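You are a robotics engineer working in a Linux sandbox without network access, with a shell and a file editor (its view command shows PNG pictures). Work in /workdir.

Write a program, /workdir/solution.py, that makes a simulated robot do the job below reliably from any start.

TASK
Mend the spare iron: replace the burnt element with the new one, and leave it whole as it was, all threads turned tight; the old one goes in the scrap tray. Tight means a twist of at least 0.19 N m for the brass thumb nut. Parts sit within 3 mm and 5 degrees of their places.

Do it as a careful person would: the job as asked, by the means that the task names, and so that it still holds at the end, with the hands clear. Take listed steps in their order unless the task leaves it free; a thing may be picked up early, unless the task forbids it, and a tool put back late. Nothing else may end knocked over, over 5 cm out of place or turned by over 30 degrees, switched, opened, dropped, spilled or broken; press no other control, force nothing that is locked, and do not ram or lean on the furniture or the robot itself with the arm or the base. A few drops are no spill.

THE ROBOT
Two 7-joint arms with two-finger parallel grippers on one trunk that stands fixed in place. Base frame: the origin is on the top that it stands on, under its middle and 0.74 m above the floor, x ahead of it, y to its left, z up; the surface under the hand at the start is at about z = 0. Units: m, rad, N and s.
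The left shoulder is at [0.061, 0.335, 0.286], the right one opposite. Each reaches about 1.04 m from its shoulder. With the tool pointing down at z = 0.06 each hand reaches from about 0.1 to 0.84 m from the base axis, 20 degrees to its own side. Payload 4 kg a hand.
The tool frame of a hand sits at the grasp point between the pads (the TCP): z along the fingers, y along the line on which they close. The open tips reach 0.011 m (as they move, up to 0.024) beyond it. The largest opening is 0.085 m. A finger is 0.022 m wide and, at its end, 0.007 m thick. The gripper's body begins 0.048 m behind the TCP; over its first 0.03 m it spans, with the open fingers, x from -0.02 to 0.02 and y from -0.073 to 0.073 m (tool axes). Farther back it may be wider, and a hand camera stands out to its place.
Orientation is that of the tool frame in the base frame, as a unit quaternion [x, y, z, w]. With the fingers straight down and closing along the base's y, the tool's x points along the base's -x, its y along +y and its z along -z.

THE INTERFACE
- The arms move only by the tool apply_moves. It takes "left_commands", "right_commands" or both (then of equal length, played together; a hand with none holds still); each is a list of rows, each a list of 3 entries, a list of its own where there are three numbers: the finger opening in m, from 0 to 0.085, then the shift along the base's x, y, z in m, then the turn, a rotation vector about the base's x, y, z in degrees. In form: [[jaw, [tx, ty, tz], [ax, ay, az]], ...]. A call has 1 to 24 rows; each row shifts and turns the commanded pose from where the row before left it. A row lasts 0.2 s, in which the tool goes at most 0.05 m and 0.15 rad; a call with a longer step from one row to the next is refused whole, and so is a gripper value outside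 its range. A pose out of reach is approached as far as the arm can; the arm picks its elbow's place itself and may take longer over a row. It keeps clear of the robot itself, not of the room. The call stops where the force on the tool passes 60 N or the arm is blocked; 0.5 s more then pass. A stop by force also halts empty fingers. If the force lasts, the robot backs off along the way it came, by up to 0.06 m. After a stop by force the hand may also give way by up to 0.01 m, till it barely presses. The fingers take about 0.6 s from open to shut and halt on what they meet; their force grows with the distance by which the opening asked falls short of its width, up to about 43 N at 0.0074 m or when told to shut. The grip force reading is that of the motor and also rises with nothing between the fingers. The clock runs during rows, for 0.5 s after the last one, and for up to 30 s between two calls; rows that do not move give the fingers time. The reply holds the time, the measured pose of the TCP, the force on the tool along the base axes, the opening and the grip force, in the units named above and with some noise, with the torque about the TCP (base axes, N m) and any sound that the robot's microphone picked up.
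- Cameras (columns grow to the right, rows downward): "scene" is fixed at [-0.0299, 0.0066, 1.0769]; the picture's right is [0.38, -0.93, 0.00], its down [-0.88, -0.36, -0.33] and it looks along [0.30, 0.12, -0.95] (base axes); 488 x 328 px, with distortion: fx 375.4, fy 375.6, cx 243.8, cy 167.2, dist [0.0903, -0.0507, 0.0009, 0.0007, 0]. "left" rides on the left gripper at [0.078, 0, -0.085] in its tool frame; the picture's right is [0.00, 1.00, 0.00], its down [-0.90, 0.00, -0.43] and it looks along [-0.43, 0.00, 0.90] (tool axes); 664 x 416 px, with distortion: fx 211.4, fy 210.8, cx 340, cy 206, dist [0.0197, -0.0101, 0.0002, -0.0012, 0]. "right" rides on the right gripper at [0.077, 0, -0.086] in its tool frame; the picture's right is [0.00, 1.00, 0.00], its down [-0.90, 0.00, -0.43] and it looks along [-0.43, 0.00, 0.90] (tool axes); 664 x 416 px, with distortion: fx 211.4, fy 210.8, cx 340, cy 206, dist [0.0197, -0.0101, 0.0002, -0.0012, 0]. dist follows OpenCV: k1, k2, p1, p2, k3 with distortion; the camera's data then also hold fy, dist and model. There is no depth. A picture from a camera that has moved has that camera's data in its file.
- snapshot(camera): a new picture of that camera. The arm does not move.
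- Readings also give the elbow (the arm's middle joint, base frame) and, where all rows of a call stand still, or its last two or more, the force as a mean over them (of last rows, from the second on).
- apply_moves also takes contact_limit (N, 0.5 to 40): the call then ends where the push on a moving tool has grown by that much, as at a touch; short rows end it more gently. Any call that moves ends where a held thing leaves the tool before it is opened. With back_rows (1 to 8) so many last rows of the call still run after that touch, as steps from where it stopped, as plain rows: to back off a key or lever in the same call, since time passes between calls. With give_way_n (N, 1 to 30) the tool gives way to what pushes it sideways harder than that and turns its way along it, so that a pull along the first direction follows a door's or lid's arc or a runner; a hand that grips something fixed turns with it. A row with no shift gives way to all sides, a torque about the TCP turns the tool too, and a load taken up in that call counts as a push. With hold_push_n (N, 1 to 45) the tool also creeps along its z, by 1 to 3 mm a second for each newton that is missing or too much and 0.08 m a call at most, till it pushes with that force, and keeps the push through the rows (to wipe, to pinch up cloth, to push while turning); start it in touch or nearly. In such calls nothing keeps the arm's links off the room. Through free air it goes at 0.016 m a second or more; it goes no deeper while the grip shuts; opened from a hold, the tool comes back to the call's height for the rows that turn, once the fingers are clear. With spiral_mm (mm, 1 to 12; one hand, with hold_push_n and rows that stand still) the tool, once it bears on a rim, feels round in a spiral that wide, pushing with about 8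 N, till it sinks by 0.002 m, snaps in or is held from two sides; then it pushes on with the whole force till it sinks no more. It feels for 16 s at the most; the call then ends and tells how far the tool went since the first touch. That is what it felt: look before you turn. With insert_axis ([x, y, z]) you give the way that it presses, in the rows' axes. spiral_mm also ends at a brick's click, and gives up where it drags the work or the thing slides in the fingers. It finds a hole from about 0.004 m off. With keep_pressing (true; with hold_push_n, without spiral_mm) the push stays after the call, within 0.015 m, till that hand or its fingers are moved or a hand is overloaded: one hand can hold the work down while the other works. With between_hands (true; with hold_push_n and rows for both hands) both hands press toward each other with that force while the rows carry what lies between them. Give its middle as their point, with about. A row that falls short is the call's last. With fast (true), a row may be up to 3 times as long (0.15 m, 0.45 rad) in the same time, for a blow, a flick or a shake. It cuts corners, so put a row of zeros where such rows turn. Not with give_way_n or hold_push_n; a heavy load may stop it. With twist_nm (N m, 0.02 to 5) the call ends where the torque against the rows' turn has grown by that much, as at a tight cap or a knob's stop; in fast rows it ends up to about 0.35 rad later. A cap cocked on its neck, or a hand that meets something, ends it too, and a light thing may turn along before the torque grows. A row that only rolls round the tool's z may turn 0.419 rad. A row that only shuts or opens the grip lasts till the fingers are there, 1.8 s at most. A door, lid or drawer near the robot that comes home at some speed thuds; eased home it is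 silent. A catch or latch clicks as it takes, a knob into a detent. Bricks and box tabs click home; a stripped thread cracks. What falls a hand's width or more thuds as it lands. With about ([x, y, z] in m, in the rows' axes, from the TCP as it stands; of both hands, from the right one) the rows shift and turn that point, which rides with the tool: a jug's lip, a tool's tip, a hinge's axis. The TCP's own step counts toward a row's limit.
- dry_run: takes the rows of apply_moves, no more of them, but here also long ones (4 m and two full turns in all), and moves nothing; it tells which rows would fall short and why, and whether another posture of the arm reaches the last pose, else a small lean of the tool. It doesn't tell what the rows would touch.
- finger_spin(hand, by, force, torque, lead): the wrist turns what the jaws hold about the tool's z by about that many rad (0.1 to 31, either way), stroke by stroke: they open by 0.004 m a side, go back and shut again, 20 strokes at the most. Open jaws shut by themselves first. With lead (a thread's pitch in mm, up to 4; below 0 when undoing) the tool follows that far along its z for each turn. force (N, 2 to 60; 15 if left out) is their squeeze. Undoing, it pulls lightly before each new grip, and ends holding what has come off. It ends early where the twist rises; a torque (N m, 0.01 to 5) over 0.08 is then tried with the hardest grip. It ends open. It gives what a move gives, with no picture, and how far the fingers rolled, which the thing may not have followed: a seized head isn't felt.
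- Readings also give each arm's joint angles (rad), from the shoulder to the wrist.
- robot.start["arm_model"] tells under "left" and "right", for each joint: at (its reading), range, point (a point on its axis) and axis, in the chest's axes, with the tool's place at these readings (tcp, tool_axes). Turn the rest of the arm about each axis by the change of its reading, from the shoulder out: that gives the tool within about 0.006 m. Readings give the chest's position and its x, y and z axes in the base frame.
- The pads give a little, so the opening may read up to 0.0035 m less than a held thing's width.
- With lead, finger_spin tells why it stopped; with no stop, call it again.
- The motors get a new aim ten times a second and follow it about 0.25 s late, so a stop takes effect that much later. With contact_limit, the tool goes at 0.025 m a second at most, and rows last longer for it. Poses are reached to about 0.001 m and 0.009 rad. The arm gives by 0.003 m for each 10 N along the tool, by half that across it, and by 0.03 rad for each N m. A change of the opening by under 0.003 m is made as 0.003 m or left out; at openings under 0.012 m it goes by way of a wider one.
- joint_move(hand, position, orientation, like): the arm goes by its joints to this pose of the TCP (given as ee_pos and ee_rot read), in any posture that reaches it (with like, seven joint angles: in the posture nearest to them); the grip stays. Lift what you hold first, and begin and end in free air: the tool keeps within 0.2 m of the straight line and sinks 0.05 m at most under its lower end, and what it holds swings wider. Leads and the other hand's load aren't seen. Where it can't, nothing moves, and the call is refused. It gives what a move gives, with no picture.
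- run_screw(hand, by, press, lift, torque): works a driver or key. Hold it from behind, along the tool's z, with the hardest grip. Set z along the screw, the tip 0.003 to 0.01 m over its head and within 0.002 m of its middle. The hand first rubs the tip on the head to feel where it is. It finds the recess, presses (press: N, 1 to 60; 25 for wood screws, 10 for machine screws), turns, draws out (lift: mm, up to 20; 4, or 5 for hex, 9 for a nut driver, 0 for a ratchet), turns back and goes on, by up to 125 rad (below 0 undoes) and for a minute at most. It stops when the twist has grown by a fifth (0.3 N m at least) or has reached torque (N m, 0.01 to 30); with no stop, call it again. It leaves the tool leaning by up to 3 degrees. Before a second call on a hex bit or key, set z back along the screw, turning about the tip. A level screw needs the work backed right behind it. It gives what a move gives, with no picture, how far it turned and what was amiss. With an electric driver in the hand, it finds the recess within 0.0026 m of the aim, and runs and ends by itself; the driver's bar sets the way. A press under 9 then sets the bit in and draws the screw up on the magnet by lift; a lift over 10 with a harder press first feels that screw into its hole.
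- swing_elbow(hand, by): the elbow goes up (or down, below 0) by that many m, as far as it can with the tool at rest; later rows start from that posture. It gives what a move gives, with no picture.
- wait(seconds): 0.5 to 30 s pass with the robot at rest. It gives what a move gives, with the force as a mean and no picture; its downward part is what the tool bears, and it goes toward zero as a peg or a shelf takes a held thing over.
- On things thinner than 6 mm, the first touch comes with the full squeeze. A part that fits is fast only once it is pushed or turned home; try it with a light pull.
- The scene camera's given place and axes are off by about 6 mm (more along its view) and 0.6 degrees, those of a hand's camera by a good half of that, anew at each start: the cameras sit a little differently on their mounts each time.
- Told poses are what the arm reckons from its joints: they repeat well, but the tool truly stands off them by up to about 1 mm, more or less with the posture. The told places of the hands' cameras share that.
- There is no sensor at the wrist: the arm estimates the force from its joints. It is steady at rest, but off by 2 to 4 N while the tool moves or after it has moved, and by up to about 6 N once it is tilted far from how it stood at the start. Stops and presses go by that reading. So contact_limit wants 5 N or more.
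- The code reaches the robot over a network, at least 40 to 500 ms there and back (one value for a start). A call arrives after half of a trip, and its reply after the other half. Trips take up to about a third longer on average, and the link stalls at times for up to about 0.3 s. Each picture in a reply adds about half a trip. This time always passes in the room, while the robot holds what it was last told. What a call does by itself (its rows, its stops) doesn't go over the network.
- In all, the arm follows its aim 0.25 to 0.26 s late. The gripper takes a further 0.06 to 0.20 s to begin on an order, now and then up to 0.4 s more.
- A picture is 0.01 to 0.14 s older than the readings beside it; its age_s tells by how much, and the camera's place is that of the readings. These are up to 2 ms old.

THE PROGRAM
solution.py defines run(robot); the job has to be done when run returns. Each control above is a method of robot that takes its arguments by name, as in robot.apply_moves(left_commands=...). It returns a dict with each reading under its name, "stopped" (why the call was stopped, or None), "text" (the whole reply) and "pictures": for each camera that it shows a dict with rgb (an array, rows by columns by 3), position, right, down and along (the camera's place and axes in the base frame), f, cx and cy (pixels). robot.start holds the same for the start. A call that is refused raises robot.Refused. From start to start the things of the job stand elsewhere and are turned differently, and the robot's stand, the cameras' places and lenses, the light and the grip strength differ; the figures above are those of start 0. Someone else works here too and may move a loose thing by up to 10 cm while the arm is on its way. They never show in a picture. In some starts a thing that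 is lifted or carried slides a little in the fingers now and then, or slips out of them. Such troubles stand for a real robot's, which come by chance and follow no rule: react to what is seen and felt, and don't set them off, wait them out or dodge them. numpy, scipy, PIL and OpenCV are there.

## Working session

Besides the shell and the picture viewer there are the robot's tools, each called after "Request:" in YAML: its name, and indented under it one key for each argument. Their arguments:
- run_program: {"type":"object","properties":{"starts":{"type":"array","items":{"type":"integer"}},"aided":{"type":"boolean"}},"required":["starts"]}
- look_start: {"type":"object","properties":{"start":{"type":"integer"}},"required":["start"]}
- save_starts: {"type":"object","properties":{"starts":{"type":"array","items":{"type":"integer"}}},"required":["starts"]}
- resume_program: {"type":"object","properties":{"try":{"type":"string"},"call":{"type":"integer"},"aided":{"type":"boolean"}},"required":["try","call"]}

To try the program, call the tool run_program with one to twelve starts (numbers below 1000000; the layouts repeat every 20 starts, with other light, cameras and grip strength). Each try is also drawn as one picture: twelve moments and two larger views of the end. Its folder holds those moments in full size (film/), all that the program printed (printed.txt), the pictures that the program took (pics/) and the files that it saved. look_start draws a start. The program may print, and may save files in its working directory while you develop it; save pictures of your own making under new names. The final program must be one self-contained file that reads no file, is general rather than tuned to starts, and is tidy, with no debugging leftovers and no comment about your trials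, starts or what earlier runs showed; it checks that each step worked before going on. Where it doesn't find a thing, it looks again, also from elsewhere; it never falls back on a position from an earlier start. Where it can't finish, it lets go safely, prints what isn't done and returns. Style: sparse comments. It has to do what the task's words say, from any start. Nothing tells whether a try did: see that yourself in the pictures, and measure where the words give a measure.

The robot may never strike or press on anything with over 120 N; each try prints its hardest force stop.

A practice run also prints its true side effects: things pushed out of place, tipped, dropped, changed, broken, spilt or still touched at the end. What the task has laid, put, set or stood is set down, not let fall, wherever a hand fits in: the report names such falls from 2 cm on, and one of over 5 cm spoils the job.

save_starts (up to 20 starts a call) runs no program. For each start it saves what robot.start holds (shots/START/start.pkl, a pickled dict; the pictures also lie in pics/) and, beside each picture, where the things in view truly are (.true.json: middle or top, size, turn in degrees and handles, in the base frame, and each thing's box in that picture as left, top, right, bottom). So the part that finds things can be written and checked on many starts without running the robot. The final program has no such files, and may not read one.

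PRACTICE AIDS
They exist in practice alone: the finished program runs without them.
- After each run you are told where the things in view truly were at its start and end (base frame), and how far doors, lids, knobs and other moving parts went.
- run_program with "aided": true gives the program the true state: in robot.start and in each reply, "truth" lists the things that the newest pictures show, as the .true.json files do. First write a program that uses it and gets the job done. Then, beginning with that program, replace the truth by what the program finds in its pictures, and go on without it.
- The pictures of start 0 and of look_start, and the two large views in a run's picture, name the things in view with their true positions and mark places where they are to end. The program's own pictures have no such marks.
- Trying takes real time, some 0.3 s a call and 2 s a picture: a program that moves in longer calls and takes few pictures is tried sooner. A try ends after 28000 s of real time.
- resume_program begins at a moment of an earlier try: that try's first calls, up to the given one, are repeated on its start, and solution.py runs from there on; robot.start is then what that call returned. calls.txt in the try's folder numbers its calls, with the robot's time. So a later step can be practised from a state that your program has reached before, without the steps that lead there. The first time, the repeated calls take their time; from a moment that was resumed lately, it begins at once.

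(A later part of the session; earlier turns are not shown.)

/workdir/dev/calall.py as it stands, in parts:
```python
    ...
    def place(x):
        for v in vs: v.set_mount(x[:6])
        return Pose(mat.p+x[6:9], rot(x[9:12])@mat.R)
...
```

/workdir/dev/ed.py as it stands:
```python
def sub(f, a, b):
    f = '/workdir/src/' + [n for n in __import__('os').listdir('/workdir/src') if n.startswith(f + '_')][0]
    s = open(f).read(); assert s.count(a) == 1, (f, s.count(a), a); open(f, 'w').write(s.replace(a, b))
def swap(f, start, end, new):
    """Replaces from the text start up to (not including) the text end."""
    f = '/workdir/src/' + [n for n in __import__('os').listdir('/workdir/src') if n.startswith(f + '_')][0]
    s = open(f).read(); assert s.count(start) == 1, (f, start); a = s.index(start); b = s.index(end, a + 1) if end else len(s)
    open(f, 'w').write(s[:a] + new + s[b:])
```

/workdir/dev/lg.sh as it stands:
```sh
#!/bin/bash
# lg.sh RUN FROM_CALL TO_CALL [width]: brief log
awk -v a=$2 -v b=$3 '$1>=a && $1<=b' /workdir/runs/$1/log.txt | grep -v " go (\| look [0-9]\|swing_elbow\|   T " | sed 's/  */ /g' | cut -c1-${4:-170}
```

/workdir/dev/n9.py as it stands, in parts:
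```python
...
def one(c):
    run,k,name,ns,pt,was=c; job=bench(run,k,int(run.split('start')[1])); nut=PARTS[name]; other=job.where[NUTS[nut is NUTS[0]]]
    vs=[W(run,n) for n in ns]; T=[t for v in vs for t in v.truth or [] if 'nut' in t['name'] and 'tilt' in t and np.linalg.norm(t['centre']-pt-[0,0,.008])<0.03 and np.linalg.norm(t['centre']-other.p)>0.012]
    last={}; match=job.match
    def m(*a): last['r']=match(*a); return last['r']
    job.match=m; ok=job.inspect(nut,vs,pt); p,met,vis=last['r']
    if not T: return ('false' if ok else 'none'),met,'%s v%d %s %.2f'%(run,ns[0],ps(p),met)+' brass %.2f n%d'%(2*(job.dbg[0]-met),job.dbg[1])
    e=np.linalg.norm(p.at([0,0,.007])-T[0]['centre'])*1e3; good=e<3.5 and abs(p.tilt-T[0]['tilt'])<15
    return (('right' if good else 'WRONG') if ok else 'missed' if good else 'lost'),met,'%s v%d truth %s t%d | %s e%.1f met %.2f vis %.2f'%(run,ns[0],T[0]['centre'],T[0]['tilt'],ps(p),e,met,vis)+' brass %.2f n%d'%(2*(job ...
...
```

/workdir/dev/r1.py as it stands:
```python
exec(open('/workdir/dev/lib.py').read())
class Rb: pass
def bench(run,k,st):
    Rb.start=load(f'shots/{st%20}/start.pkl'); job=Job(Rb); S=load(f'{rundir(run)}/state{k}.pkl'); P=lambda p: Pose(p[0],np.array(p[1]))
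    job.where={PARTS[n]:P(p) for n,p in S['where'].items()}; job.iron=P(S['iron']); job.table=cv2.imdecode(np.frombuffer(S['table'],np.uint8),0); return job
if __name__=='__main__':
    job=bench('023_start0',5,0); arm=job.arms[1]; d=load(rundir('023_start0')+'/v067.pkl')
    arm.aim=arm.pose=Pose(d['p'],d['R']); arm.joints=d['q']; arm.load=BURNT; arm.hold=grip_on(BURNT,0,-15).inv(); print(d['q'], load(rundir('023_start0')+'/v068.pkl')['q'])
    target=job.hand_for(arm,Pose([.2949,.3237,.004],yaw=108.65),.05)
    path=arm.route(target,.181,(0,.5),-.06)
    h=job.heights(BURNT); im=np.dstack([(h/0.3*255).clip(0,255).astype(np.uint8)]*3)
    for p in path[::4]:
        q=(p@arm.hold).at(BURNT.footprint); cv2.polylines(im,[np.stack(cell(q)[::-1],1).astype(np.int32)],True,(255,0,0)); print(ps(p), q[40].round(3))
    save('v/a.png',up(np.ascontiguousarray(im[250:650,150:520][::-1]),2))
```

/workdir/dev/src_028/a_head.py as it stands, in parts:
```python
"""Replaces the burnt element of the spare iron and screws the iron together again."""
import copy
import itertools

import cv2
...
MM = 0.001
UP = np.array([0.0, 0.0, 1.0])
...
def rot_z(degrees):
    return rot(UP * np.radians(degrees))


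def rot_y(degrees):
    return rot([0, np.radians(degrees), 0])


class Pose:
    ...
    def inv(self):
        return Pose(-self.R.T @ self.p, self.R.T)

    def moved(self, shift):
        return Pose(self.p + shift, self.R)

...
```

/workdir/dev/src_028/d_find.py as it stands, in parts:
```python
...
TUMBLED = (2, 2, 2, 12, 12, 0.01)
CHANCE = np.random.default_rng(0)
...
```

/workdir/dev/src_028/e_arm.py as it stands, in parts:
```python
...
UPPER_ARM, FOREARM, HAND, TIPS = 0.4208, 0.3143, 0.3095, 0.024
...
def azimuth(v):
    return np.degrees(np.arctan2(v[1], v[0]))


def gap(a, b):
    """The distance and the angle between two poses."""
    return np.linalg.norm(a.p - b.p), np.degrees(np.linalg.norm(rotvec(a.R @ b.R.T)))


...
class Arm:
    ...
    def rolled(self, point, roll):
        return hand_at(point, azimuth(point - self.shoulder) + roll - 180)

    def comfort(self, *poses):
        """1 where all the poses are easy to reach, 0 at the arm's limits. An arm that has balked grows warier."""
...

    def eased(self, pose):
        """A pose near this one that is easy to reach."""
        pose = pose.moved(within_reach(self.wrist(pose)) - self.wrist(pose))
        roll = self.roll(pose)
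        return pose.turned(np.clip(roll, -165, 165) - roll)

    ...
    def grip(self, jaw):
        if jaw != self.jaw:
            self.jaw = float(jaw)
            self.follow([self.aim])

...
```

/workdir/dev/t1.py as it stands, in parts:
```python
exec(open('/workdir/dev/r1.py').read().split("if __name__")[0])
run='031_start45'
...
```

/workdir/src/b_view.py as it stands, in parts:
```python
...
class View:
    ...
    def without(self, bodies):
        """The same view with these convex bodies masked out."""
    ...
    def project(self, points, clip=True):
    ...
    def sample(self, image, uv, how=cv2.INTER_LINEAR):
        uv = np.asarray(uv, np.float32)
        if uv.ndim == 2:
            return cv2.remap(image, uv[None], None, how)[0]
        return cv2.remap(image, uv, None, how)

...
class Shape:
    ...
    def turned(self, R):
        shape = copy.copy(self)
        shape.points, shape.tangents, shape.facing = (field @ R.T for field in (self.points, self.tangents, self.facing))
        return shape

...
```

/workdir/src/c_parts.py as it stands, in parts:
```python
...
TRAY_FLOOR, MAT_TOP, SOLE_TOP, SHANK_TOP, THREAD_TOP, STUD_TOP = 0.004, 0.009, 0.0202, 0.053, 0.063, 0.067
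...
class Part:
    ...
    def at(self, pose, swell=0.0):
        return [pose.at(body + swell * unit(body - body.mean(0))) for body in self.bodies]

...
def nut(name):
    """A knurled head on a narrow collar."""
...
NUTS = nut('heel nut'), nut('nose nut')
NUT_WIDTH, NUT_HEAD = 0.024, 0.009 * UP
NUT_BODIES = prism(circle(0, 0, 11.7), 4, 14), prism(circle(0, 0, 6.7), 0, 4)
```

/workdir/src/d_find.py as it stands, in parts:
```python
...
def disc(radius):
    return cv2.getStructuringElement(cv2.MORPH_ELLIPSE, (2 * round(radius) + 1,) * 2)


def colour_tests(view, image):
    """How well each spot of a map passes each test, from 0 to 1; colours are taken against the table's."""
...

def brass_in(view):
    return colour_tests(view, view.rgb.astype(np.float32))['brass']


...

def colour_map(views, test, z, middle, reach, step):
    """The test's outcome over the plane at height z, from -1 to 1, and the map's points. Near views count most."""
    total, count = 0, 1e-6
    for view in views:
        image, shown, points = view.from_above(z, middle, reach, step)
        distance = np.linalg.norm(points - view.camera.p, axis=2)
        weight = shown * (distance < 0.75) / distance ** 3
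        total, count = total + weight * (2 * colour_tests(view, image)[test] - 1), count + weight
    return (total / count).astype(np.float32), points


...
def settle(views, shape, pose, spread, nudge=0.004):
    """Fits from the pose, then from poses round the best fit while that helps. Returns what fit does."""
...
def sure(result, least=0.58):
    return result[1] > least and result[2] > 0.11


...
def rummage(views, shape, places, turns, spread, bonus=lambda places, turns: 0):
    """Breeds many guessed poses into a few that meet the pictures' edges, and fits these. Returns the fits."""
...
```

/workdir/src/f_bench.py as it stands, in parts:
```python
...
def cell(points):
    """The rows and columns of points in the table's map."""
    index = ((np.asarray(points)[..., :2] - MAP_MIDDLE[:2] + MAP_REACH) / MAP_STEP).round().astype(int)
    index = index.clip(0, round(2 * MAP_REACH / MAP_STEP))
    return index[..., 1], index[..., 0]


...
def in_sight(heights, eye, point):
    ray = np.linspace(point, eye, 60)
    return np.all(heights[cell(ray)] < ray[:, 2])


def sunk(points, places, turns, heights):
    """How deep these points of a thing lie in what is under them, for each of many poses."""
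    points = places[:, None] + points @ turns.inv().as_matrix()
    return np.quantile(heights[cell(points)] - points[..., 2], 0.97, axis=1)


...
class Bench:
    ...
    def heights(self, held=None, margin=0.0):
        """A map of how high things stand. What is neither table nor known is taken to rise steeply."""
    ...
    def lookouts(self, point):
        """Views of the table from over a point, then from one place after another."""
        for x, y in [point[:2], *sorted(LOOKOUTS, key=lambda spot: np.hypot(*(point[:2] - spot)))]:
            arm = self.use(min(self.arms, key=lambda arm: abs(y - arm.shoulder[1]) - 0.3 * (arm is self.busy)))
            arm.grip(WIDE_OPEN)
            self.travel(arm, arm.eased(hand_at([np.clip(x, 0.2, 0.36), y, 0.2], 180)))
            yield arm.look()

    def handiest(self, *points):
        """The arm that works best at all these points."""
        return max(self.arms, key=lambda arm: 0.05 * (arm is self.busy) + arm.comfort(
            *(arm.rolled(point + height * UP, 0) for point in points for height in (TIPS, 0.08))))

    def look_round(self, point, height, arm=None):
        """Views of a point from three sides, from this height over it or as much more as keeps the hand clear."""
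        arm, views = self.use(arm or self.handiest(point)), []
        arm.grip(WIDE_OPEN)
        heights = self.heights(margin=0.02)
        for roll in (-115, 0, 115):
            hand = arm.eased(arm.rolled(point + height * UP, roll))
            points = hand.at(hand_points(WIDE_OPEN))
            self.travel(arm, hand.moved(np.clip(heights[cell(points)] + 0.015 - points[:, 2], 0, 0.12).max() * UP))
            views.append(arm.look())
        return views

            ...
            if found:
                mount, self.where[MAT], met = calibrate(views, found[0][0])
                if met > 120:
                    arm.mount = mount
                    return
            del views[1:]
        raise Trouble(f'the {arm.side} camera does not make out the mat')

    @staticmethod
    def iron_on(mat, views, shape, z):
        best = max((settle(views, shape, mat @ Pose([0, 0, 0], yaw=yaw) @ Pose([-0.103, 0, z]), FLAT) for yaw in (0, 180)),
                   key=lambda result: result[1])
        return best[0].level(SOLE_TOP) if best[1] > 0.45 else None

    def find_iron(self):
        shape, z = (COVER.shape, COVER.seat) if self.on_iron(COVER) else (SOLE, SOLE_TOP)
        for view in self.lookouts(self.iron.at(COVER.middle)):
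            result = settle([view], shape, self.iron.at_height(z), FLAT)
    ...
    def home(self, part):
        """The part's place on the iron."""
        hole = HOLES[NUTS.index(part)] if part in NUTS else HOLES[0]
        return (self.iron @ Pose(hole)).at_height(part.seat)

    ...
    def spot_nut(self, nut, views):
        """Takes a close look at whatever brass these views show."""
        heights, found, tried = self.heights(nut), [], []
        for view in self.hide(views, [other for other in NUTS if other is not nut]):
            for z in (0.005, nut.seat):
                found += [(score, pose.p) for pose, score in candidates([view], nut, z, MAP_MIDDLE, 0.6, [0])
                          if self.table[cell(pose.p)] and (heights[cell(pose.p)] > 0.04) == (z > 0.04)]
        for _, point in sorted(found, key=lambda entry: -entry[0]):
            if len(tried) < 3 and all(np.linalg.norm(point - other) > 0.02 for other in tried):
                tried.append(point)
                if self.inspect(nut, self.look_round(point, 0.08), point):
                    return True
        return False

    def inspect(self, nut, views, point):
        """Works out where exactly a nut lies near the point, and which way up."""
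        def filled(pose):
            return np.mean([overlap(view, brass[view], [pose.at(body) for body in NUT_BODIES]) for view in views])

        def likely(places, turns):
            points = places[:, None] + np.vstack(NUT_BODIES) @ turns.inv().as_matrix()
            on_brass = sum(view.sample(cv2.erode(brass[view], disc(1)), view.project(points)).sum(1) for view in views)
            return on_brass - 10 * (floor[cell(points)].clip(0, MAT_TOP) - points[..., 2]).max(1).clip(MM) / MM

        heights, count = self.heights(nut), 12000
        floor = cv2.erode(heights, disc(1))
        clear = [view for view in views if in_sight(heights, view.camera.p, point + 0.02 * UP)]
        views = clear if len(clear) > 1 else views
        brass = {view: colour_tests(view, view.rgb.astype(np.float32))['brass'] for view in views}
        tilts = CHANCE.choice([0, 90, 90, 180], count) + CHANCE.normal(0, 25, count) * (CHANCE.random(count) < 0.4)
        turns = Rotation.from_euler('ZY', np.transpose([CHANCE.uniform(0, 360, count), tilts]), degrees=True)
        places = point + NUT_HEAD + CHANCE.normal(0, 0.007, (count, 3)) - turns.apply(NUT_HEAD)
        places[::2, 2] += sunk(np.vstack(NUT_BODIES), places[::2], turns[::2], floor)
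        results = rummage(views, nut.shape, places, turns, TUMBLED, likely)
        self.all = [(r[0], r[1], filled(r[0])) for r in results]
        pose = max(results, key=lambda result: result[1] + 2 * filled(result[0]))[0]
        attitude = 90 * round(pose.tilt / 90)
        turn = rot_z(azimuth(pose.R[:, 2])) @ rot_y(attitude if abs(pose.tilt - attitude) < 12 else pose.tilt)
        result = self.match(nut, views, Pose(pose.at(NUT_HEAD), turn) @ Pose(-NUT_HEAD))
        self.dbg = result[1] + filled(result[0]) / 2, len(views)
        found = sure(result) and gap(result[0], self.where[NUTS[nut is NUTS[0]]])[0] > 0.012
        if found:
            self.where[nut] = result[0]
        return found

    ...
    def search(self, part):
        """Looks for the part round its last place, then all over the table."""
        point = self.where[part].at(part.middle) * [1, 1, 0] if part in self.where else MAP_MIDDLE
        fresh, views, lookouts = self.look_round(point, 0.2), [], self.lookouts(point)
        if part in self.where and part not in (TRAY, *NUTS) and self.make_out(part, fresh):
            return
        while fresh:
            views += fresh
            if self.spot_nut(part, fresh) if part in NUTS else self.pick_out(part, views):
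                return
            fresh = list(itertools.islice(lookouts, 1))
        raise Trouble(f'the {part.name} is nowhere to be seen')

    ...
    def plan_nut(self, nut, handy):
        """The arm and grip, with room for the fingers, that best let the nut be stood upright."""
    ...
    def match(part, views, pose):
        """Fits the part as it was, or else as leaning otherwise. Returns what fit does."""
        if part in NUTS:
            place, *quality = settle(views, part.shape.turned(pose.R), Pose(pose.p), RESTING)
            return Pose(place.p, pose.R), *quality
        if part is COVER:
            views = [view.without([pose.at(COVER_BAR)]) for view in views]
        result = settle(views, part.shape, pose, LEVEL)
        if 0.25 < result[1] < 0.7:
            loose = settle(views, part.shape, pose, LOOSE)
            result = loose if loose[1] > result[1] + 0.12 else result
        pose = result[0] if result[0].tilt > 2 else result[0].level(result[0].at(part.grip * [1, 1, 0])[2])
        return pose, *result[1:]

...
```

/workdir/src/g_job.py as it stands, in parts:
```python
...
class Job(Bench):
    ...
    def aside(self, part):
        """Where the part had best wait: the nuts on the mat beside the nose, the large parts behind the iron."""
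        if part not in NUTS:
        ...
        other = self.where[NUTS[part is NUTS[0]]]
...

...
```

```bash
cd /workdir && python - <<'E'
import sys; sys.path.insert(0,'dev')
from ed import *
swap('d',"def brass_in(view):","def colour_map(",'''@functools.lru_cache(4)
def brass_in(view):
    return colour_tests(view, view.rgb.astype(np.float32))['brass']


def nut_overlap(views, pose):
    """How nearly a nut in this pose and a patch of brass coincide in the pictures, from 0 to 1."""
    shares = []
    for view in views:
        inside = view.mask - view.without(pose.at(body) for body in NUT_BODIES).mask
        around = (cv2.dilate(inside, disc(6)) - inside) & view.mask
        shares.append(brass_in(view)[inside > 0].sum() / (np.count_nonzero(inside) + brass_in(view)[around > 0].sum() + 1))
    return np.mean(shares)


''')
sub('a',"import copy\n","import copy\nimport functools\n")
swap('f',"    def inspect(self, nut, views, point):","    @staticmethod\n    def mistaken",'''    def inspect(self, nut, views, point):
        """Works out where exactly a nut lies near the point, and which way up."""
        def plausible(places, turns):
            points = places[:, None] + corners @ turns.inv().as_matrix()
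            on_brass = sum(view.sample(cv2.erode(brass_in(view), disc(1)), view.project(points)).sum(1) for view in views)
            depth = (floor[cell(points)].clip(0, MAT_TOP) - points[..., 2]).max(1)
            return on_brass - 10 * (depth / MM).clip(1)

        floor, corners, count = cv2.erode(self.heights(nut), disc(1)), np.vstack(NUT_BODIES), 12000
        clear = [view for view in views if in_sight(floor, view.camera.p, point + 0.02 * UP)]
        views = clear if len(clear) > 1 else views
        tilts = CHANCE.choice([0, 90, 90, 180], count) + CHANCE.normal(0, 25, count) * (CHANCE.random(count) < 0.4)
        turns = Rotation.from_euler('ZY', np.transpose([CHANCE.uniform(0, 360, count), tilts]), degrees=True)
        places = point + NUT_HEAD + CHANCE.normal(0, 0.007, (count, 3)) - turns.apply(NUT_HEAD)
        places[::2, 2] += sunk(corners, places[::2], turns[::2], floor)
        results = rummage(views, nut.shape, places, turns, TUMBLED, plausible)
        pose = max(results, key=lambda result: result[1] + 2 * nut_overlap(views, result[0]))[0]
        attitude = 90 * round(pose.tilt / 90)
        turn = rot_z(azimuth(pose.R[:, 2])) @ rot_y(attitude if abs(pose.tilt - attitude) < 12 else pose.tilt)
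        result = self.match(nut, views, Pose(pose.at(NUT_HEAD), turn) @ Pose(-NUT_HEAD))
        found = sure(result) and gap(result[0], self.where[NUTS[nut is NUTS[0]]])[0] > 0.012
        if found:
            self.where[nut] = result[0]
        return found

''')
sub('f','''            place, *quality = settle(views, part.shape.turned(pose.R), Pose(pose.p), RESTING)
            return Pose(place.p, pose.R), *quality
''','''            place, met, shown = settle(views, part.shape.turned(pose.R), Pose(pose.p), RESTING)
            pose = Pose(place.p, pose.R)
            return pose, max(met, (met + nut_overlap(views, pose)) / 2), shown
''')
sub('f','''        for roll in (-115, 0, 115):
            hand = arm.eased(arm.rolled(point + height * UP, roll))''','''        for roll in np.array([-115, 0, 115]) + CHANCE.uniform(-35, 35):
            hand = arm.eased(arm.rolled(point + height * UP, roll))''')
s=open('dev/n9.py').read()
s=s.replace("+' brass %.2f n%d'%(2*(job.dbg[0]-met),job.dbg[1])","+' brass %.2f'%nut_overlap(vs,p)")
open('dev/n9.py','w').write(s)
E
time python dev/n9.py 02,031; grep -n "fell short\|falls short" -B6 runs/031_start45/log.txt | cut -c1-210 | head -40; cat runs/031_start45/printed.txt
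```

```text
Counter({'right': 56, 'none': 9, 'false': 2}) right met [0.65 0.76 0.85] none met [0.39 0.41 0.44]
false 026_start0 v67 (528.1 -224.8 13.9 y-175.68 t180.00) 0.88 brass 0.91
right 026_start10 v51 truth [0.436, -0.174, 0.007] t0 | (435.8 -172.8 1.0 y-12.14 t0.00) e1.6 met 0.76 vis 0.47 brass 0.89
right 026_start5 v80 truth [0.3, -0.099, 0.021] t149 | (301.8 -101.6 27.4 y143.73 t149.58) e1.2 met 0.75 vis 0.56 brass 0.79
false 026_start7 v24 (267.2 44.3 71.8 y59.39 t180.00) 0.89 brass 0.82
right 026_start7 v27 truth [0.267, 0.045, 0.064] t180 | (267.3 44.5 72.0 y135.39 t180.00) e1.1 met 0.76 vis 0.56 brass 0.77
right 027_start21 v38 truth [0.24, -0.246, 0.016] t0 | (239.2 -246.2 10.2 y37.63 t0.00) e1.5 met 0.76 vis 0.47 brass 0.88
right 027_start39 v45 truth [0.444, -0.132, 0.007] t180 | (444.0 -133.1 14.6 y-88.20 t180.00) e1.2 met 0.76 vis 0.57 brass 0.81
right 031_start45 v24 truth [0.349, 0.046, 0.022] t90 | (355.2 46.8 21.0 y-173.99 t90.00) e1.2 met 0.69 vis 0.32 brass 0.79
none 031_start45 v27 (356.4 252.7 18.4 y1.26 t64.09) 0.41 brass 0.00
none 031_start45 v30 (340.8 44.7 35.9 y14.45 t46.83) 0.39 brass 0.44
right 031_start45 v34 truth [0.349, 0.046, 0.022] t90 | (355.1 47.2 20.9 y-173.12 t90.00) e1.4 met 0.65 vis 0.32 brass 0.79
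none 031_start45 v37 (208.6 236.3 26.9 y-160.04 t90.00) 0.30 brass 0.00
none 031_start45 v40 (192.4 -35.9 11.9 y0.96 t90.00) 0.44 brass 0.00
right 031_start45 v44 truth [0.349, 0.046, 0.022] t90 | (355.8 46.5 19.9 y-174.01 t90.00) e2.1 met 0.69 vis 0.23 brass 0.68
none 031_start45 v47 (245.8 -6.9 78.4 y-178.70 t69.38) 0.39 brass 0.00
none 031_start45 v50 (194.0 -26.2 23.5 y-0.06 t103.41) 0.38 brass 0.00
right 031_start45 v54 truth [0.349, 0.046, 0.022] t90 | (356.3 47.9 22.4 y-174.50 t90.00) e1.3 met 0.70 vis 0.23 brass 0.70
none 031_start45 v57 (245.7 -2.8 77.8 y-175.64 t67.99) 0.39 brass 0.00
none 031_start45 v60 (246.5 -233.1 20.3 y-91.67 t180.00) 0.35 brass 0.00
right 031_start45 v64 truth [0.349, 0.046, 0.022] t90 | (355.1 47.4 22.0 y-173.70 t90.00) e1.0 met 0.72 vis 0.23 brass 0.78
none 031_start45 v67 (269.4 488.7 12.3 y-87.54 t75.79) 0.41 brass 0.00
Trying to take the heel nut off: the heel nut slipped.
Trying to take the heel nut off: the right arm was stopped: it fell short.
Trying to take the heel nut off: the right arm was stopped: it fell short.
Trying to take the heel nut off: the right arm was stopped: it fell short.
Trying to take the heel nut off: the right arm was stopped: it fell short.
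Trying to take the heel nut off: the right arm was stopped: it fell short.
Trying to take the heel nut off: the right arm was stopped: it fell short.
step 1 FAILED t 3555.9 calls 1420
Not done: take the heel nut off; take the nose nut off; take the cover off; take the pressure plate off; put the burnt element in the scrap tray; fit the new element; fit the pressure plate; fit the cover; screw the heel nut on tight; screw the nose nut on tight
real	1m17.631s
user	2m19.352s
sys	0m3.760s
```

```bash
cd /workdir && python - <<'E'
import sys; sys.path.insert(0,'dev')
from ed import *
swap('f',"        return max(self.arms, key=lambda arm: 0.05 * (arm is self.busy) + arm.comfort(","    def look_round",'''        return max(self.arms, key=lambda arm: arm.comfort_over(*points) + 0.05 * (arm is self.busy))

''')
sub('e','''    def eased(self, pose):''','''    def comfort_over(self, *points):
        return self.comfort(*(self.rolled(point + height * UP, 0) for point in points for height in (TIPS, 0.08)))

    def eased(self, pose):''')
sub('f','''            if len(tried) < 3 and all(np.linalg.norm(point - other) > 0.02 for other in tried):''','''            fresh = all(np.linalg.norm(point - other) > 0.02 for other in tried)
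            if fresh and len(tried) < 3 and self.handiest(point).comfort_over(point) > -0.3:''')
sub('f',"fresh, views, lookouts = self.look_round(point, 0.2), [], self.lookouts(point)","fresh, views, lookouts = self.look_round(point.clip([0.25, -1, 0]), 0.2), [], self.lookouts(point)")
E
for s in 42 49; do n=$(grep -n "TROUBLE.*fingers should" runs/031_start$s/log.txt | head -1 | cut -d: -f1); sed -n "$((n-14)),$((n+14))p" runs/031_start$s/log.txt | cut -c1-190; echo; done
```

```text
 506  896.5    go (408.0 -242.0 77.9 y135.11 t168.00) err (0.2 0.2 0.1 a0.2) F [-2.  0. -0.]
 507  896.5    look 135 left (408.2 -241.8 78.0 y135.23 t168.10) w 0.0364 F [-1.6  0.4 -0.2]
 507  896.5    settle [v135] nose nut (413.5 -255.6 0.8 y-29.91 t4.96) d [ 0.  -1.  -0.7] [ 0. -0.  0.] met 0.87 vis 0.46
 508  900.3    feel left (412.4 -252.1 28.3 y135.11 t168.00) -> 0.0000
 509  900.3    look 136 left (412.3 -252.4 28.0 y135.23 t168.18) w 0.0364 F [-1.1 -1.   0.9]
 509  900.3    settle [v136] nose nut (413.7 -255.0 0.3 y-29.91 t4.96) d [-0.1  0.6 -0.4] [ 0. -0.  0.] met 0.79 vis 0.46
 510  902.1  lift left
 511  903.7    feel left (412.4 -252.2 43.3 y135.13 t168.03) 20 -> 0.0000
 513  905.3    look 137 left (412.4 -251.9 68.5 y135.23 t168.10) w 0.0252 F [ 0.1 -0.4 -3.5]
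 513  905.3    settle [v137] nose nut (413.6 -255.0 40.8 y-29.78 t4.97) d [-0.   0.4 -0.1] [-0.01 -0.09  0.  ] met 0.54 vis 0.33
 513  905.3    settle [v137] nose nut (413.0 -254.7 39.5 y-29.78 t5.01) d [-0.8  0.3  1.5] [ 0.   -0.04 -0.  ] met 0.50 vis 0.33
 513  905.3    settle [v137] nose nut (414.4 -256.0 34.3 y-29.78 t5.05) d [ 1.1 -0.1 -0.6] [ 0.01  0.01 -0.  ] met 0.43 vis 0.34
 513  905.3    settle [v137] nose nut (413.6 -255.5 31.7 y-29.78 t5.05) d [ 0.2 -0.  -0.2] [-0.01 -0.   -0.  ] met 0.51 vis 0.36
 513  905.3    settle [v137] nose nut (414.3 -255.5 42.3 y-29.78 t4.95) d [ 0.9  0.4 -1.6] [-0.02 -0.12  0.  ] met 0.49 vis 0.32
 513  905.3  TROUBLE the nose nut is not where the fingers should hold it
 513  905.3  free_hands 
 514  906.9    put_aside left
 514  906.9      set_down left (282.0 -254.2 9.0 y14.51 t0.00)
 514  906.9        route left 0.114 0 of 1 rows 8 cost 0.000
 516  910.6        go (277.1 -254.2 76.4 y179.51 t165.00) err (-0.1 -0.2 0.2 a0.2) F [-1.  1. -2.]
 517  910.6        look 138 left (277.0 -254.4 76.6 y179.67 t165.05) w 0.0252 F [-0.7  0.9 -1.5]
 517  910.6        settle [v138] nose nut (281.8 -254.6 48.6 y14.67 t0.15) d [-0.2 -0.3 -0.6] [-0.03 -0.07  0.  ] met 0.82 vis 0.34
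 518  912.0        go (277.2 -253.9 74.0 y179.51 t165.07) err (0.2 0.2 -0.1 a0.2) F [-0. -0.  0.]
 519  914.7        feel left (277.2 -253.9 36.0 y179.51 t165.07) -> 0.0000
 519  914.7        release left
 522  917.2        look 139 left (264.6 -253.7 84.2 y179.09 t165.05) w 0.0340 F [ 0.2  2.3 -1.4]
 522  917.2        settle [v139] nose nut (283.3 -254.0 9.5 y14.51 t0.00) d [ 1.3 -0.2  0.5] [ 0.  0. -0.] met 0.86 vis 0.46
 524  920.5  find_iron 
 527  923.8    look 140 left (231.4 -127.6 200.0 y-180.00 t179.74) w 0.0853 F [-0.7 -1.1  0.3]

 381  605.4    go (330.2 -206.0 87.3 y120.00 t180.00) err (-0.3 -0.7 -0.2 a0.2) F [-0.  1.  1.]
 382  605.4    look 101 left (329.9 -206.7 87.1 y119.90 t179.89) w 0.0367 F [-0.2  1.1  1. ]
 382  605.4    settle [v101] heel nut (330.1 -205.6 9.9 y180.00 t0.00) d [ 0.  -0.4  0.7] [ 0.  0. -0.] met 0.98 vis 0.47
 383  608.7    feel left (330.1 -205.6 37.9 y120.00 t180.00) -> 0.0000
 384  608.7    look 102 left (330.1 -205.6 37.4 y119.74 t179.89) w 0.0364 F [-0.9 -0.4  1.4]
 384  608.7    settle [v102] heel nut (330.2 -206.4 10.2 y180.00 t0.00) d [-0.1  0.7  0.2] [-0. -0. -0.] met 0.95 vis 0.47
 385  610.1  lift left
 386  611.5    feel left (330.1 -205.6 52.8 y119.95 t179.98) 20 -> 0.0000
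 388  612.5    look 103 left (329.7 -205.6 67.8 y120.15 t179.89) w 0.0241 F [0.1 1.  0.2]
 388  612.5    settle [v103] heel nut (337.5 -204.3 39.8 y-179.84 t0.11) d [-7.8 -1.2  0. ] [-0.   -0.01 -0.  ] met 0.23 vis 0.30
 388  612.5    settle [v103] heel nut (329.4 -206.1 36.7 y-179.84 t0.11) d [ 0.3  0.6 -0.1] [0.01 0.01 0.  ] met 0.22 vis 0.32
 388  612.5    settle [v103] heel nut (347.0 -205.4 32.9 y-179.84 t0.13) d [-17.2  -0.1  -1. ] [-0.03 -0.05 -0.  ] met 0.42 vis 0.32
 388  612.5    settle [v103] heel nut (324.9 -205.2 31.3 y-179.84 t0.11) d [ 4.8 -0.4  0.5] [ 0.01  0.01 -0.  ] met 0.24 vis 0.36
 388  612.5    settle [v103] heel nut (329.0 -202.2 43.8 y-179.84 t0.12) d [ 0.7 -3.3  1. ] [-0.01 -0.01  0.  ] met 0.24 vis 0.31
 388  612.5  TROUBLE the heel nut is not where the fingers should hold it
 388  612.5  free_hands 
 389  613.5    !! apply_moves {} stopped in row 1 (left hand): the held thing left the tool; the commanded pose is now the measured one
 389  613.5    give_up_load left
 391  617.0  search heel nut
 391  617.0    look_round [ 0.3296 -0.2059  0.    ] 0.2000
 394  623.9      !! swing_elbow {'hand': 'left', 'by': 0.015304883550433024} 
 395  623.9      look 104 left (329.8 -205.7 199.6 y1.60 t179.89) w 0.0850 F [-0.9  1.3 -0.6]
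 397  628.3      look 105 left (329.7 -206.2 200.0 y117.07 t179.64) w 0.0850 F [-0.8  0.1  0.4]
 399  633.9      !! swing_elbow {'hand': 'left', 'by': 0.01699982687643764} 
 400  633.9      look 106 left (329.7 -206.2 200.5 y-128.41 t179.74) w 0.0850 F [0.3 0.3 0.7]
 400  633.9      look_round [ 0.3301 -0.2054  0.005 ] 0.0800
 403  644.3        !! swing_elbow {'hand': 'left', 'by': 0.01689262851419049} 
 404  645.5        go (330.1 -205.4 85.0 y1.75 t180.00) err (-0.7 -0.6 0.0 a0.1) F [-0.  2.  0.]
 405  645.5        look 107 left (329.4 -206.0 85.0 y1.83 t179.89) w 0.0850 F [-0.5  1.5  0.4]
```

```bash
cd /workdir && cat runs/031_start42/printed.txt; dev/lg.sh 031_start42 395 535 150 | grep -v "feel\|route"
```

```text
Trying to screw the nose nut on tight: the nose nut is not where the fingers should hold it.
step 10 ok t 1100.9 calls 606
The iron is mended.
 396 685.3 spin -270 got -0.2 drift [-2.1 -1.2 -0.7] F [-3. 1. -2.] T [0.04, 0.26, -0.06] w 0.0248
 398 690.9 spin 270 got 0.1 drift [-0.1 0.3 0.1] F [0. 1. 0.] T [-0.18, 0.02, -0.01] w 0.0313
 399 690.9 settle [v111] heel nut (231.5 -25.9 62.6 y55.30 t0.00) d [ 0.6 0.1 -0.3] [ 0. -0. 0.] met 0.90 vis 0.47
 401 696.5 spin -270 got -0.2 drift [-1.8 -0.7 -0.6] F [-6. -0. -2.] T [0.13, -0.31, -0.07] w 0.0248
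 403 702.8 spin 270 got 0.5 drift [2.1 0.9 0.1] F [-1. 2. -1.] T [-0.29, -0.17, 0.06] w 0.0313
 404 702.8 settle [v112] heel nut (231.7 -25.5 62.1 y55.30 t0.00) d [ 0.4 0.1 -0.6] [-0. -0. 0.] met 0.85 vis 0.47
 406 708.4 spin -270 got -0.2 drift [-2.3 -1. -0.3] F [-5. 0. 0.] T [0.14, -0.14, 0.0] w 0.0248
 408 714.5 spin 270 got 0.1 drift [-0.4 -0.5 0.6] F [-3. 0. -0.] T [-0.12, -0.44, -0.05] w 0.0313
 409 714.5 settle [v113] heel nut (231.7 -25.7 61.3 y55.30 t0.00) d [-0.1 -0.1 -0.8] [ 0. -0. 0.] met 0.92 vis 0.46
 412 721.4 spin -270 got -0.7 drift [-1.2 -0.4 -0.3] F [-6. -0. -1.] T [-0.18, -0.3, -0.04] w 0.0248
 414 726.9 spin 270 got 0.3 drift [-0.7 0.5 -0.2] F [-2. 0. -0.] T [0.04, -0.34, -0.01] w 0.0313
 415 726.9 settle [v114] heel nut (231.8 -25.5 60.1 y55.30 t0.00) d [ 0.2 0. -1.1] [ 0. -0. 0.] met 0.88 vis 0.45
 418 733.7 spin -270 got -0.4 drift [-0.8 -0.3 0.2] F [-3. -1. -1.] T [-0.07, 0.02, -0.05] w 0.0248
 420 739.6 spin 270 got 0.0 drift [-0.1 -0.1 0. ] F [-2. 0. -0.] T [-0.06, -0.22, -0.02] w 0.0313
 421 739.6 settle [v115] heel nut (231.6 -25.5 59.5 y55.30 t0.00) d [-0.1 0.1 -0.6] [-0. -0. 0.] met 0.87 vis 0.45
 423 745.4 spin -270 got -0.7 drift [-1. -0.5 0. ] F [-3. 0. -1.] T [-0.2, -0.09, -0.02] w 0.0248
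 425 750.9 spin 270 got -0.1 drift [-0.5 -0.3 0.1] F [-0. 2. -0.] T [-0.33, -0.06, -0.06] w 0.0313
 426 750.9 settle [v116] heel nut (231.8 -25.1 59.1 y55.30 t0.00) d [ 0.4 0.1 -0.5] [ 0. -0. 0.] met 0.84 vis 0.47
 429 757.6 spin -270 got 0.1 drift [-0.7 -0.2 0. ] F [-3. -2. 0.] T [-0.07, 0.01, 0.0] w 0.0241
 431 763.4 spin 270 got 0.5 drift [ 0.2 -0.7 0. ] F [-1. 0. -1.] T [-0.13, -0.18, 0.03] w 0.0303
 432 763.4 settle [v117] heel nut (231.8 -25.0 58.2 y55.30 t0.00) d [ 0.2 0.1 -0.9] [ 0. -0. 0.] met 0.77 vis 0.47
 435 770.3 spin -270 got -0.5 drift [-0.2 -0.3 1.5] F [-2. 3. 4.] T [-0.36, -0.05, -0.12] w 0.0245
 437 776.2 spin 270 got 1.2 drift [ 0. 0.6 -1.5] F [-2. 1. 0.] T [-0.19, -0.34, -0.07] w 0.0316
 438 776.2 settle [v118] heel nut (231.8 -25.2 57.8 y55.30 t0.00) d [-0.2 -0.2 -0.3] [-0. -0. 0.] met 0.82 vis 0.47
 440 781.9 spin -270 got -0.4 drift [ 0. -0.5 1.7] F [-2. 3. 1.] T [-0.45, -0.12, -0.04] w 0.0245
 442 787.4 spin 270 got 0.1 drift [ 0. -1.4 0.5] F [-2. 0. 0.] T [-0.06, -0.37, 0.01] w 0.0309
 443 787.4 settle [v119] heel nut (231.9 -24.8 57.9 y55.30 t0.00) d [0.4 0.2 0.1] [-0. -0. 0.] met 0.84 vis 0.47
 445 790.9 spin -90 got 0.1 drift [-0.4 -0.3 -0.4] F [-1. -2. -1.] T [-0.15, -0.13, 0.32] w 0.0248
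 447 803.8 !! finger_spin {'hand': 'left', 'by': 1.0, 'torque': 0.22, 'lead': 1} fingers rolled: 0.017 | strokes: 2 | stopped: the twist at the wrist 
 449 806.3 ===== 10 screw the nose nut on tight
 449 806.3 plan_nut nose nut left -> [left (3.5 -3.5 27.4 y-45.00 t165.00)]
 449 806.3 take left nose nut (3.5 -3.5 27.4 y-45.00 t165.00)
 453 813.5 settle [v120] nose nut (180.3 -256.2 9.9 y180.00 t0.00) d [ 0.2 -0.1 0.2] [-0. -0. 0.] met 0.89 vis 0.45
 455 817.2 settle [v121] nose nut (180.9 -256.2 10.6 y180.00 t0.00) d [-0.6 0. 0.6] [ 0. -0. 0.] met 0.90 vis 0.47
 456 818.9 lift left
 459 821.6 settle [v122] nose nut (181.1 -256.2 40.5 y179.95 t0.20) d [-1. 0.1 0.6] [-0.06 -0.04 -0. ] met 0.78 vis 0.34
 459 821.6 put_aside left
 459 821.6 free_spot left (420.0 -254.2 1.1 y-135.11 t5.07) -> (415.0 -254.2 1.1 y-135.11 t5.07)
 459 821.6 set_down left (415.0 -254.2 1.1 y-135.11 t5.07)
 462 827.5 settle [v123] nose nut (415.3 -254.8 41.0 y-135.32 t4.96) d [0.1 0.3 0.2] [-0.01 0.02 -0. ] met 0.72 vis 0.34
 462 827.5 settle [v123] nose nut (414.8 -254.8 40.1 y-135.32 t5.00) d [ 0.5 -0.2 2.2] [-0.03 -0.01 -0. ] met 0.72 vis 0.34
 462 827.5 settle [v123] nose nut (414.8 -254.8 40.1 y-135.32 t5.04) d [ 0.7 -0.4 5.3] [-0.06 -0.03 0. ] met 0.72 vis 0.34
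 462 827.5 settle [v123] nose nut (414.8 -254.8 32.0 y-135.32 t4.98) d [ 0.5 -0.1 0.2] [-0. -0.01 -0. ] met 0.48 vis 0.36
 462 827.5 settle [v123] nose nut (415.7 -254.8 41.8 y-135.32 t4.92) d [-0.3 0.7 -1.9] [0.03 0.05 0. ] met 0.72 vis 0.32
 464 831.9 release left
 467 834.4 settle [v124] nose nut (414.1 -254.3 1.4 y-135.11 t5.07) d [ 0.7 -0.6 0.2] [0. 0. 0.] met 0.85 vis 0.45
 467 834.4 plan_nut nose nut left -> [left (-0.0 -4.9 27.4 y-90.00 t165.00)]
 467 834.4 take left nose nut (-0.0 -4.9 27.4 y-90.00 t165.00)
 471 841.4 settle [v125] nose nut (413.5 -255.3 0.8 y-135.11 t5.07) d [ 1. 0.3 -0.6] [-0. 0. 0.] met 0.86 vis 0.46
 473 845.2 settle [v126] nose nut (413.9 -255.2 0.5 y-135.11 t5.07) d [-0.4 0.2 -0.3] [0. 0. 0.] met 0.72 vis 0.46
 474 847.0 lift left
 477 850.1 settle [v127] nose nut (414.3 -255.2 41.0 y-135.00 t5.02) d [-0.6 0.4 -0.5] [ 0.09 0.01 -0. ] met 0.54 vis 0.32
 477 850.1 settle [v127] nose nut (413.9 -254.7 39.9 y-135.00 t5.04) d [-0.5 -0.3 1.3] [0.04 0.03 0. ] met 0.58 vis 0.32
 477 850.1 settle [v127] nose nut (415.1 -256.1 34.7 y-135.01 t5.09) d [-0.5 1.6 -0.8] [-0.02 0.02 -0. ] met 0.42 vis 0.34
 477 850.1 settle [v127] nose nut (414.4 -255.6 32.3 y-135.01 t5.08) d [-0.4 0.8 -0.2] [-0.02 0.04 -0. ] met 0.45 vis 0.36
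 477 850.1 settle [v127] nose nut (414.9 -255.5 42.4 y-135.00 t5.01) d [-0.9 1.2 -2.2] [0.12 0. 0. ] met 0.49 vis 0.31
 477 850.1 put_aside left
 477 850.1 free_spot left (420.0 -254.2 0.0 y-90.00 t0.05) -> (420.0 -254.2 0.0 y-90.00 t0.05)
 477 850.1 set_down left (420.0 -254.2 0.0 y-90.00 t0.05)
 480 854.5 settle [v128] nose nut (420.1 -254.9 41.0 y-90.14 t0.23) d [ 0.7 -0.2 1. ] [ 0.06 0.01 -0. ] met 0.77 vis 0.32
 482 858.8 release left
 485 861.3 settle [v129] nose nut (421.1 -254.5 1.0 y-90.00 t0.05) d [0.4 1.1 1. ] [-0. 0. -0.] met 0.83 vis 0.46
 485 861.3 plan_nut nose nut left -> [left (-4.3 -2.5 27.4 y-150.00 t165.00)]
 485 861.3 take left nose nut (-4.3 -2.5 27.4 y-150.00 t165.00)
 489 869.0 settle [v130] nose nut (421.2 -255.7 1.5 y-90.00 t0.05) d [1.1 0. 0.5] [ 0. 0. -0.] met 0.92 vis 0.46
 491 872.7 settle [v131] nose nut (421.5 -256.0 2.2 y-90.00 t0.05) d [0.3 0.3 0.7] [ 0. -0. -0.] met 0.96 vis 0.47
 492 874.5 lift left
 495 877.4 settle [v132] nose nut (422.4 -255.5 40.7 y-89.98 t0.24) d [0.1 0.8 0.4] [ 0.02 -0.03 -0. ] met 0.62 vis 0.31
 495 877.4 settle [v132] nose nut (422.0 -255.1 39.4 y-89.98 t0.26) d [-0.3 0.5 2.1] [-0.01 0. -0. ] met 0.63 vis 0.32
 495 877.4 settle [v132] nose nut (421.4 -254.3 36.2 y-89.98 t0.23) d [-1. -0.1 1.9] [-0. -0.03 0. ] met 0.44 vis 0.32
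 495 877.4 settle [v132] nose nut (420.9 -252.8 31.2 y-89.98 t0.27) d [-2.5 -0.7 -0.2] [ 0.03 -0.01 -0. ] met 0.50 vis 0.34
 495 877.4 settle [v132] nose nut (422.6 -255.8 41.8 y-89.98 t0.24) d [ 0.4 1.1 -1.6] [ 0.04 -0.06 0. ] met 0.62 vis 0.31
 495 877.4 put_aside left
 495 877.4 free_spot left (420.0 -254.2 1.1 y-29.91 t4.96) -> (415.0 -254.2 1.1 y-29.91 t4.96)
 495 877.4 set_down left (415.0 -254.2 1.1 y-29.91 t4.96)
 498 882.3 settle [v133] nose nut (414.5 -254.6 41.0 y-29.58 t4.82) d [-0.3 -0.3 0.1] [ 0.02 -0.04 -0. ] met 0.79 vis 0.31
 500 886.5 release left
 503 889.5 settle [v134] nose nut (414.1 -254.7 1.5 y-29.91 t4.96) d [-0.6 -0.9 0.3] [ 0. -0. 0.] met 0.76 vis 0.46
 503 889.5 plan_nut nose nut left -> [left (-4.7 1.3 27.4 y165.00 t165.00)]
 503 889.5 take left nose nut (-4.7 1.3 27.4 y165.00 t165.00)
 507 896.5 settle [v135] nose nut (413.5 -255.6 0.8 y-29.91 t4.96) d [ 0. -1. -0.7] [ 0. -0. 0.] met 0.87 vis 0.46
 509 900.3 settle [v136] nose nut (413.7 -255.0 0.3 y-29.91 t4.96) d [-0.1 0.6 -0.4] [ 0. -0. 0.] met 0.79 vis 0.46
 510 902.1 lift left
 513 905.3 settle [v137] nose nut (413.6 -255.0 40.8 y-29.78 t4.97) d [-0. 0.4 -0.1] [-0.01 -0.09 0. ] met 0.54 vis 0.33
 513 905.3 settle [v137] nose nut (413.0 -254.7 39.5 y-29.78 t5.01) d [-0.8 0.3 1.5] [ 0. -0.04 -0. ] met 0.50 vis 0.33
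 513 905.3 settle [v137] nose nut (414.4 -256.0 34.3 y-29.78 t5.05) d [ 1.1 -0.1 -0.6] [ 0.01 0.01 -0. ] met 0.43 vis 0.34
 513 905.3 settle [v137] nose nut (413.6 -255.5 31.7 y-29.78 t5.05) d [ 0.2 -0. -0.2] [-0.01 -0. -0. ] met 0.51 vis 0.36
 513 905.3 settle [v137] nose nut (414.3 -255.5 42.3 y-29.78 t4.95) d [ 0.9 0.4 -1.6] [-0.02 -0.12 0. ] met 0.49 vis 0.32
 513 905.3 TROUBLE the nose nut is not where the fingers should hold it
 513 905.3 free_hands 
 514 906.9 put_aside left
 514 906.9 set_down left (282.0 -254.2 9.0 y14.51 t0.00)
 517 910.6 settle [v138] nose nut (281.8 -254.6 48.6 y14.67 t0.15) d [-0.2 -0.3 -0.6] [-0.03 -0.07 0. ] met 0.82 vis 0.34
 519 914.7 release left
 522 917.2 settle [v139] nose nut (283.3 -254.0 9.5 y14.51 t0.00) d [ 1.3 -0.2 0.5] [ 0. 0. -0.] met 0.86 vis 0.46
 524 920.5 find_iron 
 527 923.8 settle [v140] cover (232.9 -26.0 22.0 y-90.39 t0.00) d [-0.3 1.3 0. ] [-0. 0. -0.49] met 0.75 vis 0.66
 527 923.8 settle [v140] mat (231.3 -130.3 -0.1 y89.91 t0.02) d [-1.1 0.8 -0.1] [0.01 0.01 0.31] met 0.71 vis 0.67
 527 923.8 plan_nut nose nut left -> [left (0.0 0.0 28.0 y90.00 t180.00)]
 530 929.5 settle [v141] cover (232.6 -26.0 22.1 y-90.41 t0.01) d [-0. -0.3 0.1] [ 0.01 -0.01 -0.02] met 0.72 vis 0.37
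 530 929.5 take left nose nut (0.0 0.0 28.0 y90.00 t180.00)
 534 937.9 settle [v142] nose nut (283.7 -255.4 10.2 y14.51 t0.00) d [ 0.1 -1.4 0.6] [-0. 0. -0.] met 0.99 vis 0.47
```

```bash
cd /workdir && cat > dev/n10.py <<'E'
"""replays plan_nut for the nuts as they wait on the mat, and at the second place"""
exec(open('/workdir/dev/r1.py').read().split("if __name__")[0])
from multiprocessing import Pool
cv2.setNumThreads(1)
runs={}
for f in sorted(glob.glob('runs/02[5-9]*/state10.pkl')+glob.glob('runs/03*/state10.pkl')):
    r=f.split('/')[1]
    if os.path.exists(f.replace('10.pkl','9.pkl')): runs[int(r.split('start')[1])%20]=r
def one(st):
    out='%2d '%st
    for k,nut in zip((9,10),NUTS):
        job=bench(runs[st],k,st); job.busy=job.arms[0]
        handy=job.handiest(job.home(nut).p,job.aside(nut).p); arm,grip=job.plan_nut(nut,handy); p=job.where[nut].p
        c=max(handy.comfort(h,h.moved(0.055*UP)) for h in (handy.rolled(p+0.028*UP,r) for r in (-90,0,90)))
        out+='| %s at %s handy %s %.2f stud %.2f -> %s t%.0f xy%.0f '%(nut.name[:4],(p[:2]*1e3).round(),handy.side[0],c,handy.comfort_over(job.home(nut).p),arm.side[0],grip.tilt,np.hypot(*grip.p[:2])*1e3)
    return out
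with Pool(2) as p: print('\n'.join(p.map(one,sorted(runs))))
E
python dev/n10.py
```

```text
 0 | heel at [329. -56.] handy r 1.00 stud 1.00 -> r t180 xy0 | nose at [229. -56.] handy l 1.00 stud 1.00 -> l t180 xy0 
 1 | heel at [ 328. -255.] handy l 0.95 stud 1.00 -> l t180 xy0 | nose at [ 228. -254.] handy l 1.00 stud 1.00 -> l t180 xy0 
 2 | heel at [ 281. -256.] handy l 1.00 stud 1.00 -> l t180 xy0 | nose at [ 181. -256.] handy l 0.30 stud 1.00 -> l t165 xy5 
 3 | heel at [329. -53.] handy r 1.00 stud 1.00 -> r t180 xy0 | nose at [229. -54.] handy l 1.00 stud 1.00 -> l t180 xy0 
 4 | heel at [330. -53.] handy r 1.00 stud 1.00 -> r t180 xy0 | nose at [230. -54.] handy l 1.00 stud 1.00 -> l t180 xy0 
 5 | heel at [ 328. -104.] handy l 1.00 stud 1.00 -> l t180 xy0 | nose at [ 229. -104.] handy l 1.00 stud 1.00 -> l t180 xy0 
 6 | heel at [ 328. -156.] handy l 1.00 stud 1.00 -> l t180 xy0 | nose at [ 229. -155.] handy l 1.00 stud 1.00 -> l t180 xy0 
 7 | heel at [ 279. -106.] handy r 1.00 stud 1.00 -> r t180 xy0 | nose at [ 179. -106.] handy l 1.00 stud 1.00 -> l t180 xy0 
 8 | heel at [ 280. -257.] handy l 1.00 stud 1.00 -> l t180 xy0 | nose at [ 180. -257.] handy l 0.27 stud 1.00 -> l t165 xy5 
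 9 | heel at [ 330. -206.] handy l 1.00 stud 1.00 -> l t180 xy0 | nose at [ 230. -206.] handy l 1.00 stud 1.00 -> l t180 xy0 
10 | heel at [ 330. -156.] handy l 1.00 stud 1.00 -> l t180 xy0 | nose at [ 229. -156.] handy l 1.00 stud 1.00 -> l t180 xy0 
11 | heel at [279. -55.] handy r 1.00 stud 1.00 -> r t180 xy0 | nose at [179. -55.] handy l 1.00 stud 1.00 -> l t180 xy0 
12 | heel at [330. -56.] handy r 1.00 stud 1.00 -> r t180 xy0 | nose at [230. -56.] handy l 1.00 stud 1.00 -> l t180 xy0 
13 | heel at [ 330. -156.] handy l 1.00 stud 1.00 -> l t180 xy0 | nose at [ 230. -155.] handy l 1.00 stud 1.00 -> l t180 xy0 
14 | heel at [ 328. -106.] handy l 1.00 stud 1.00 -> l t180 xy0 | nose at [ 228. -106.] handy l 1.00 stud 1.00 -> l t180 xy0 
16 | heel at [ 330. -107.] handy l 1.00 stud 1.00 -> l t180 xy0 | nose at [ 231. -107.] handy l 1.00 stud 1.00 -> l t180 xy0 
17 | heel at [ 329. -157.] handy l 1.00 stud 1.00 -> l t180 xy0 | nose at [ 230. -156.] handy l 1.00 stud 1.00 -> l t180 xy0 
18 | heel at [330. -54.] handy r 1.00 stud 1.00 -> r t180 xy0 | nose at [230. -55.] handy l 1.00 stud 1.00 -> l t180 xy0 
19 | heel at [ 329. -157.] handy l 1.00 stud 1.00 -> l t180 xy0 | nose at [ 229. -156.] handy l 1.00 stud 1.00 -> l t180 xy0 
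```

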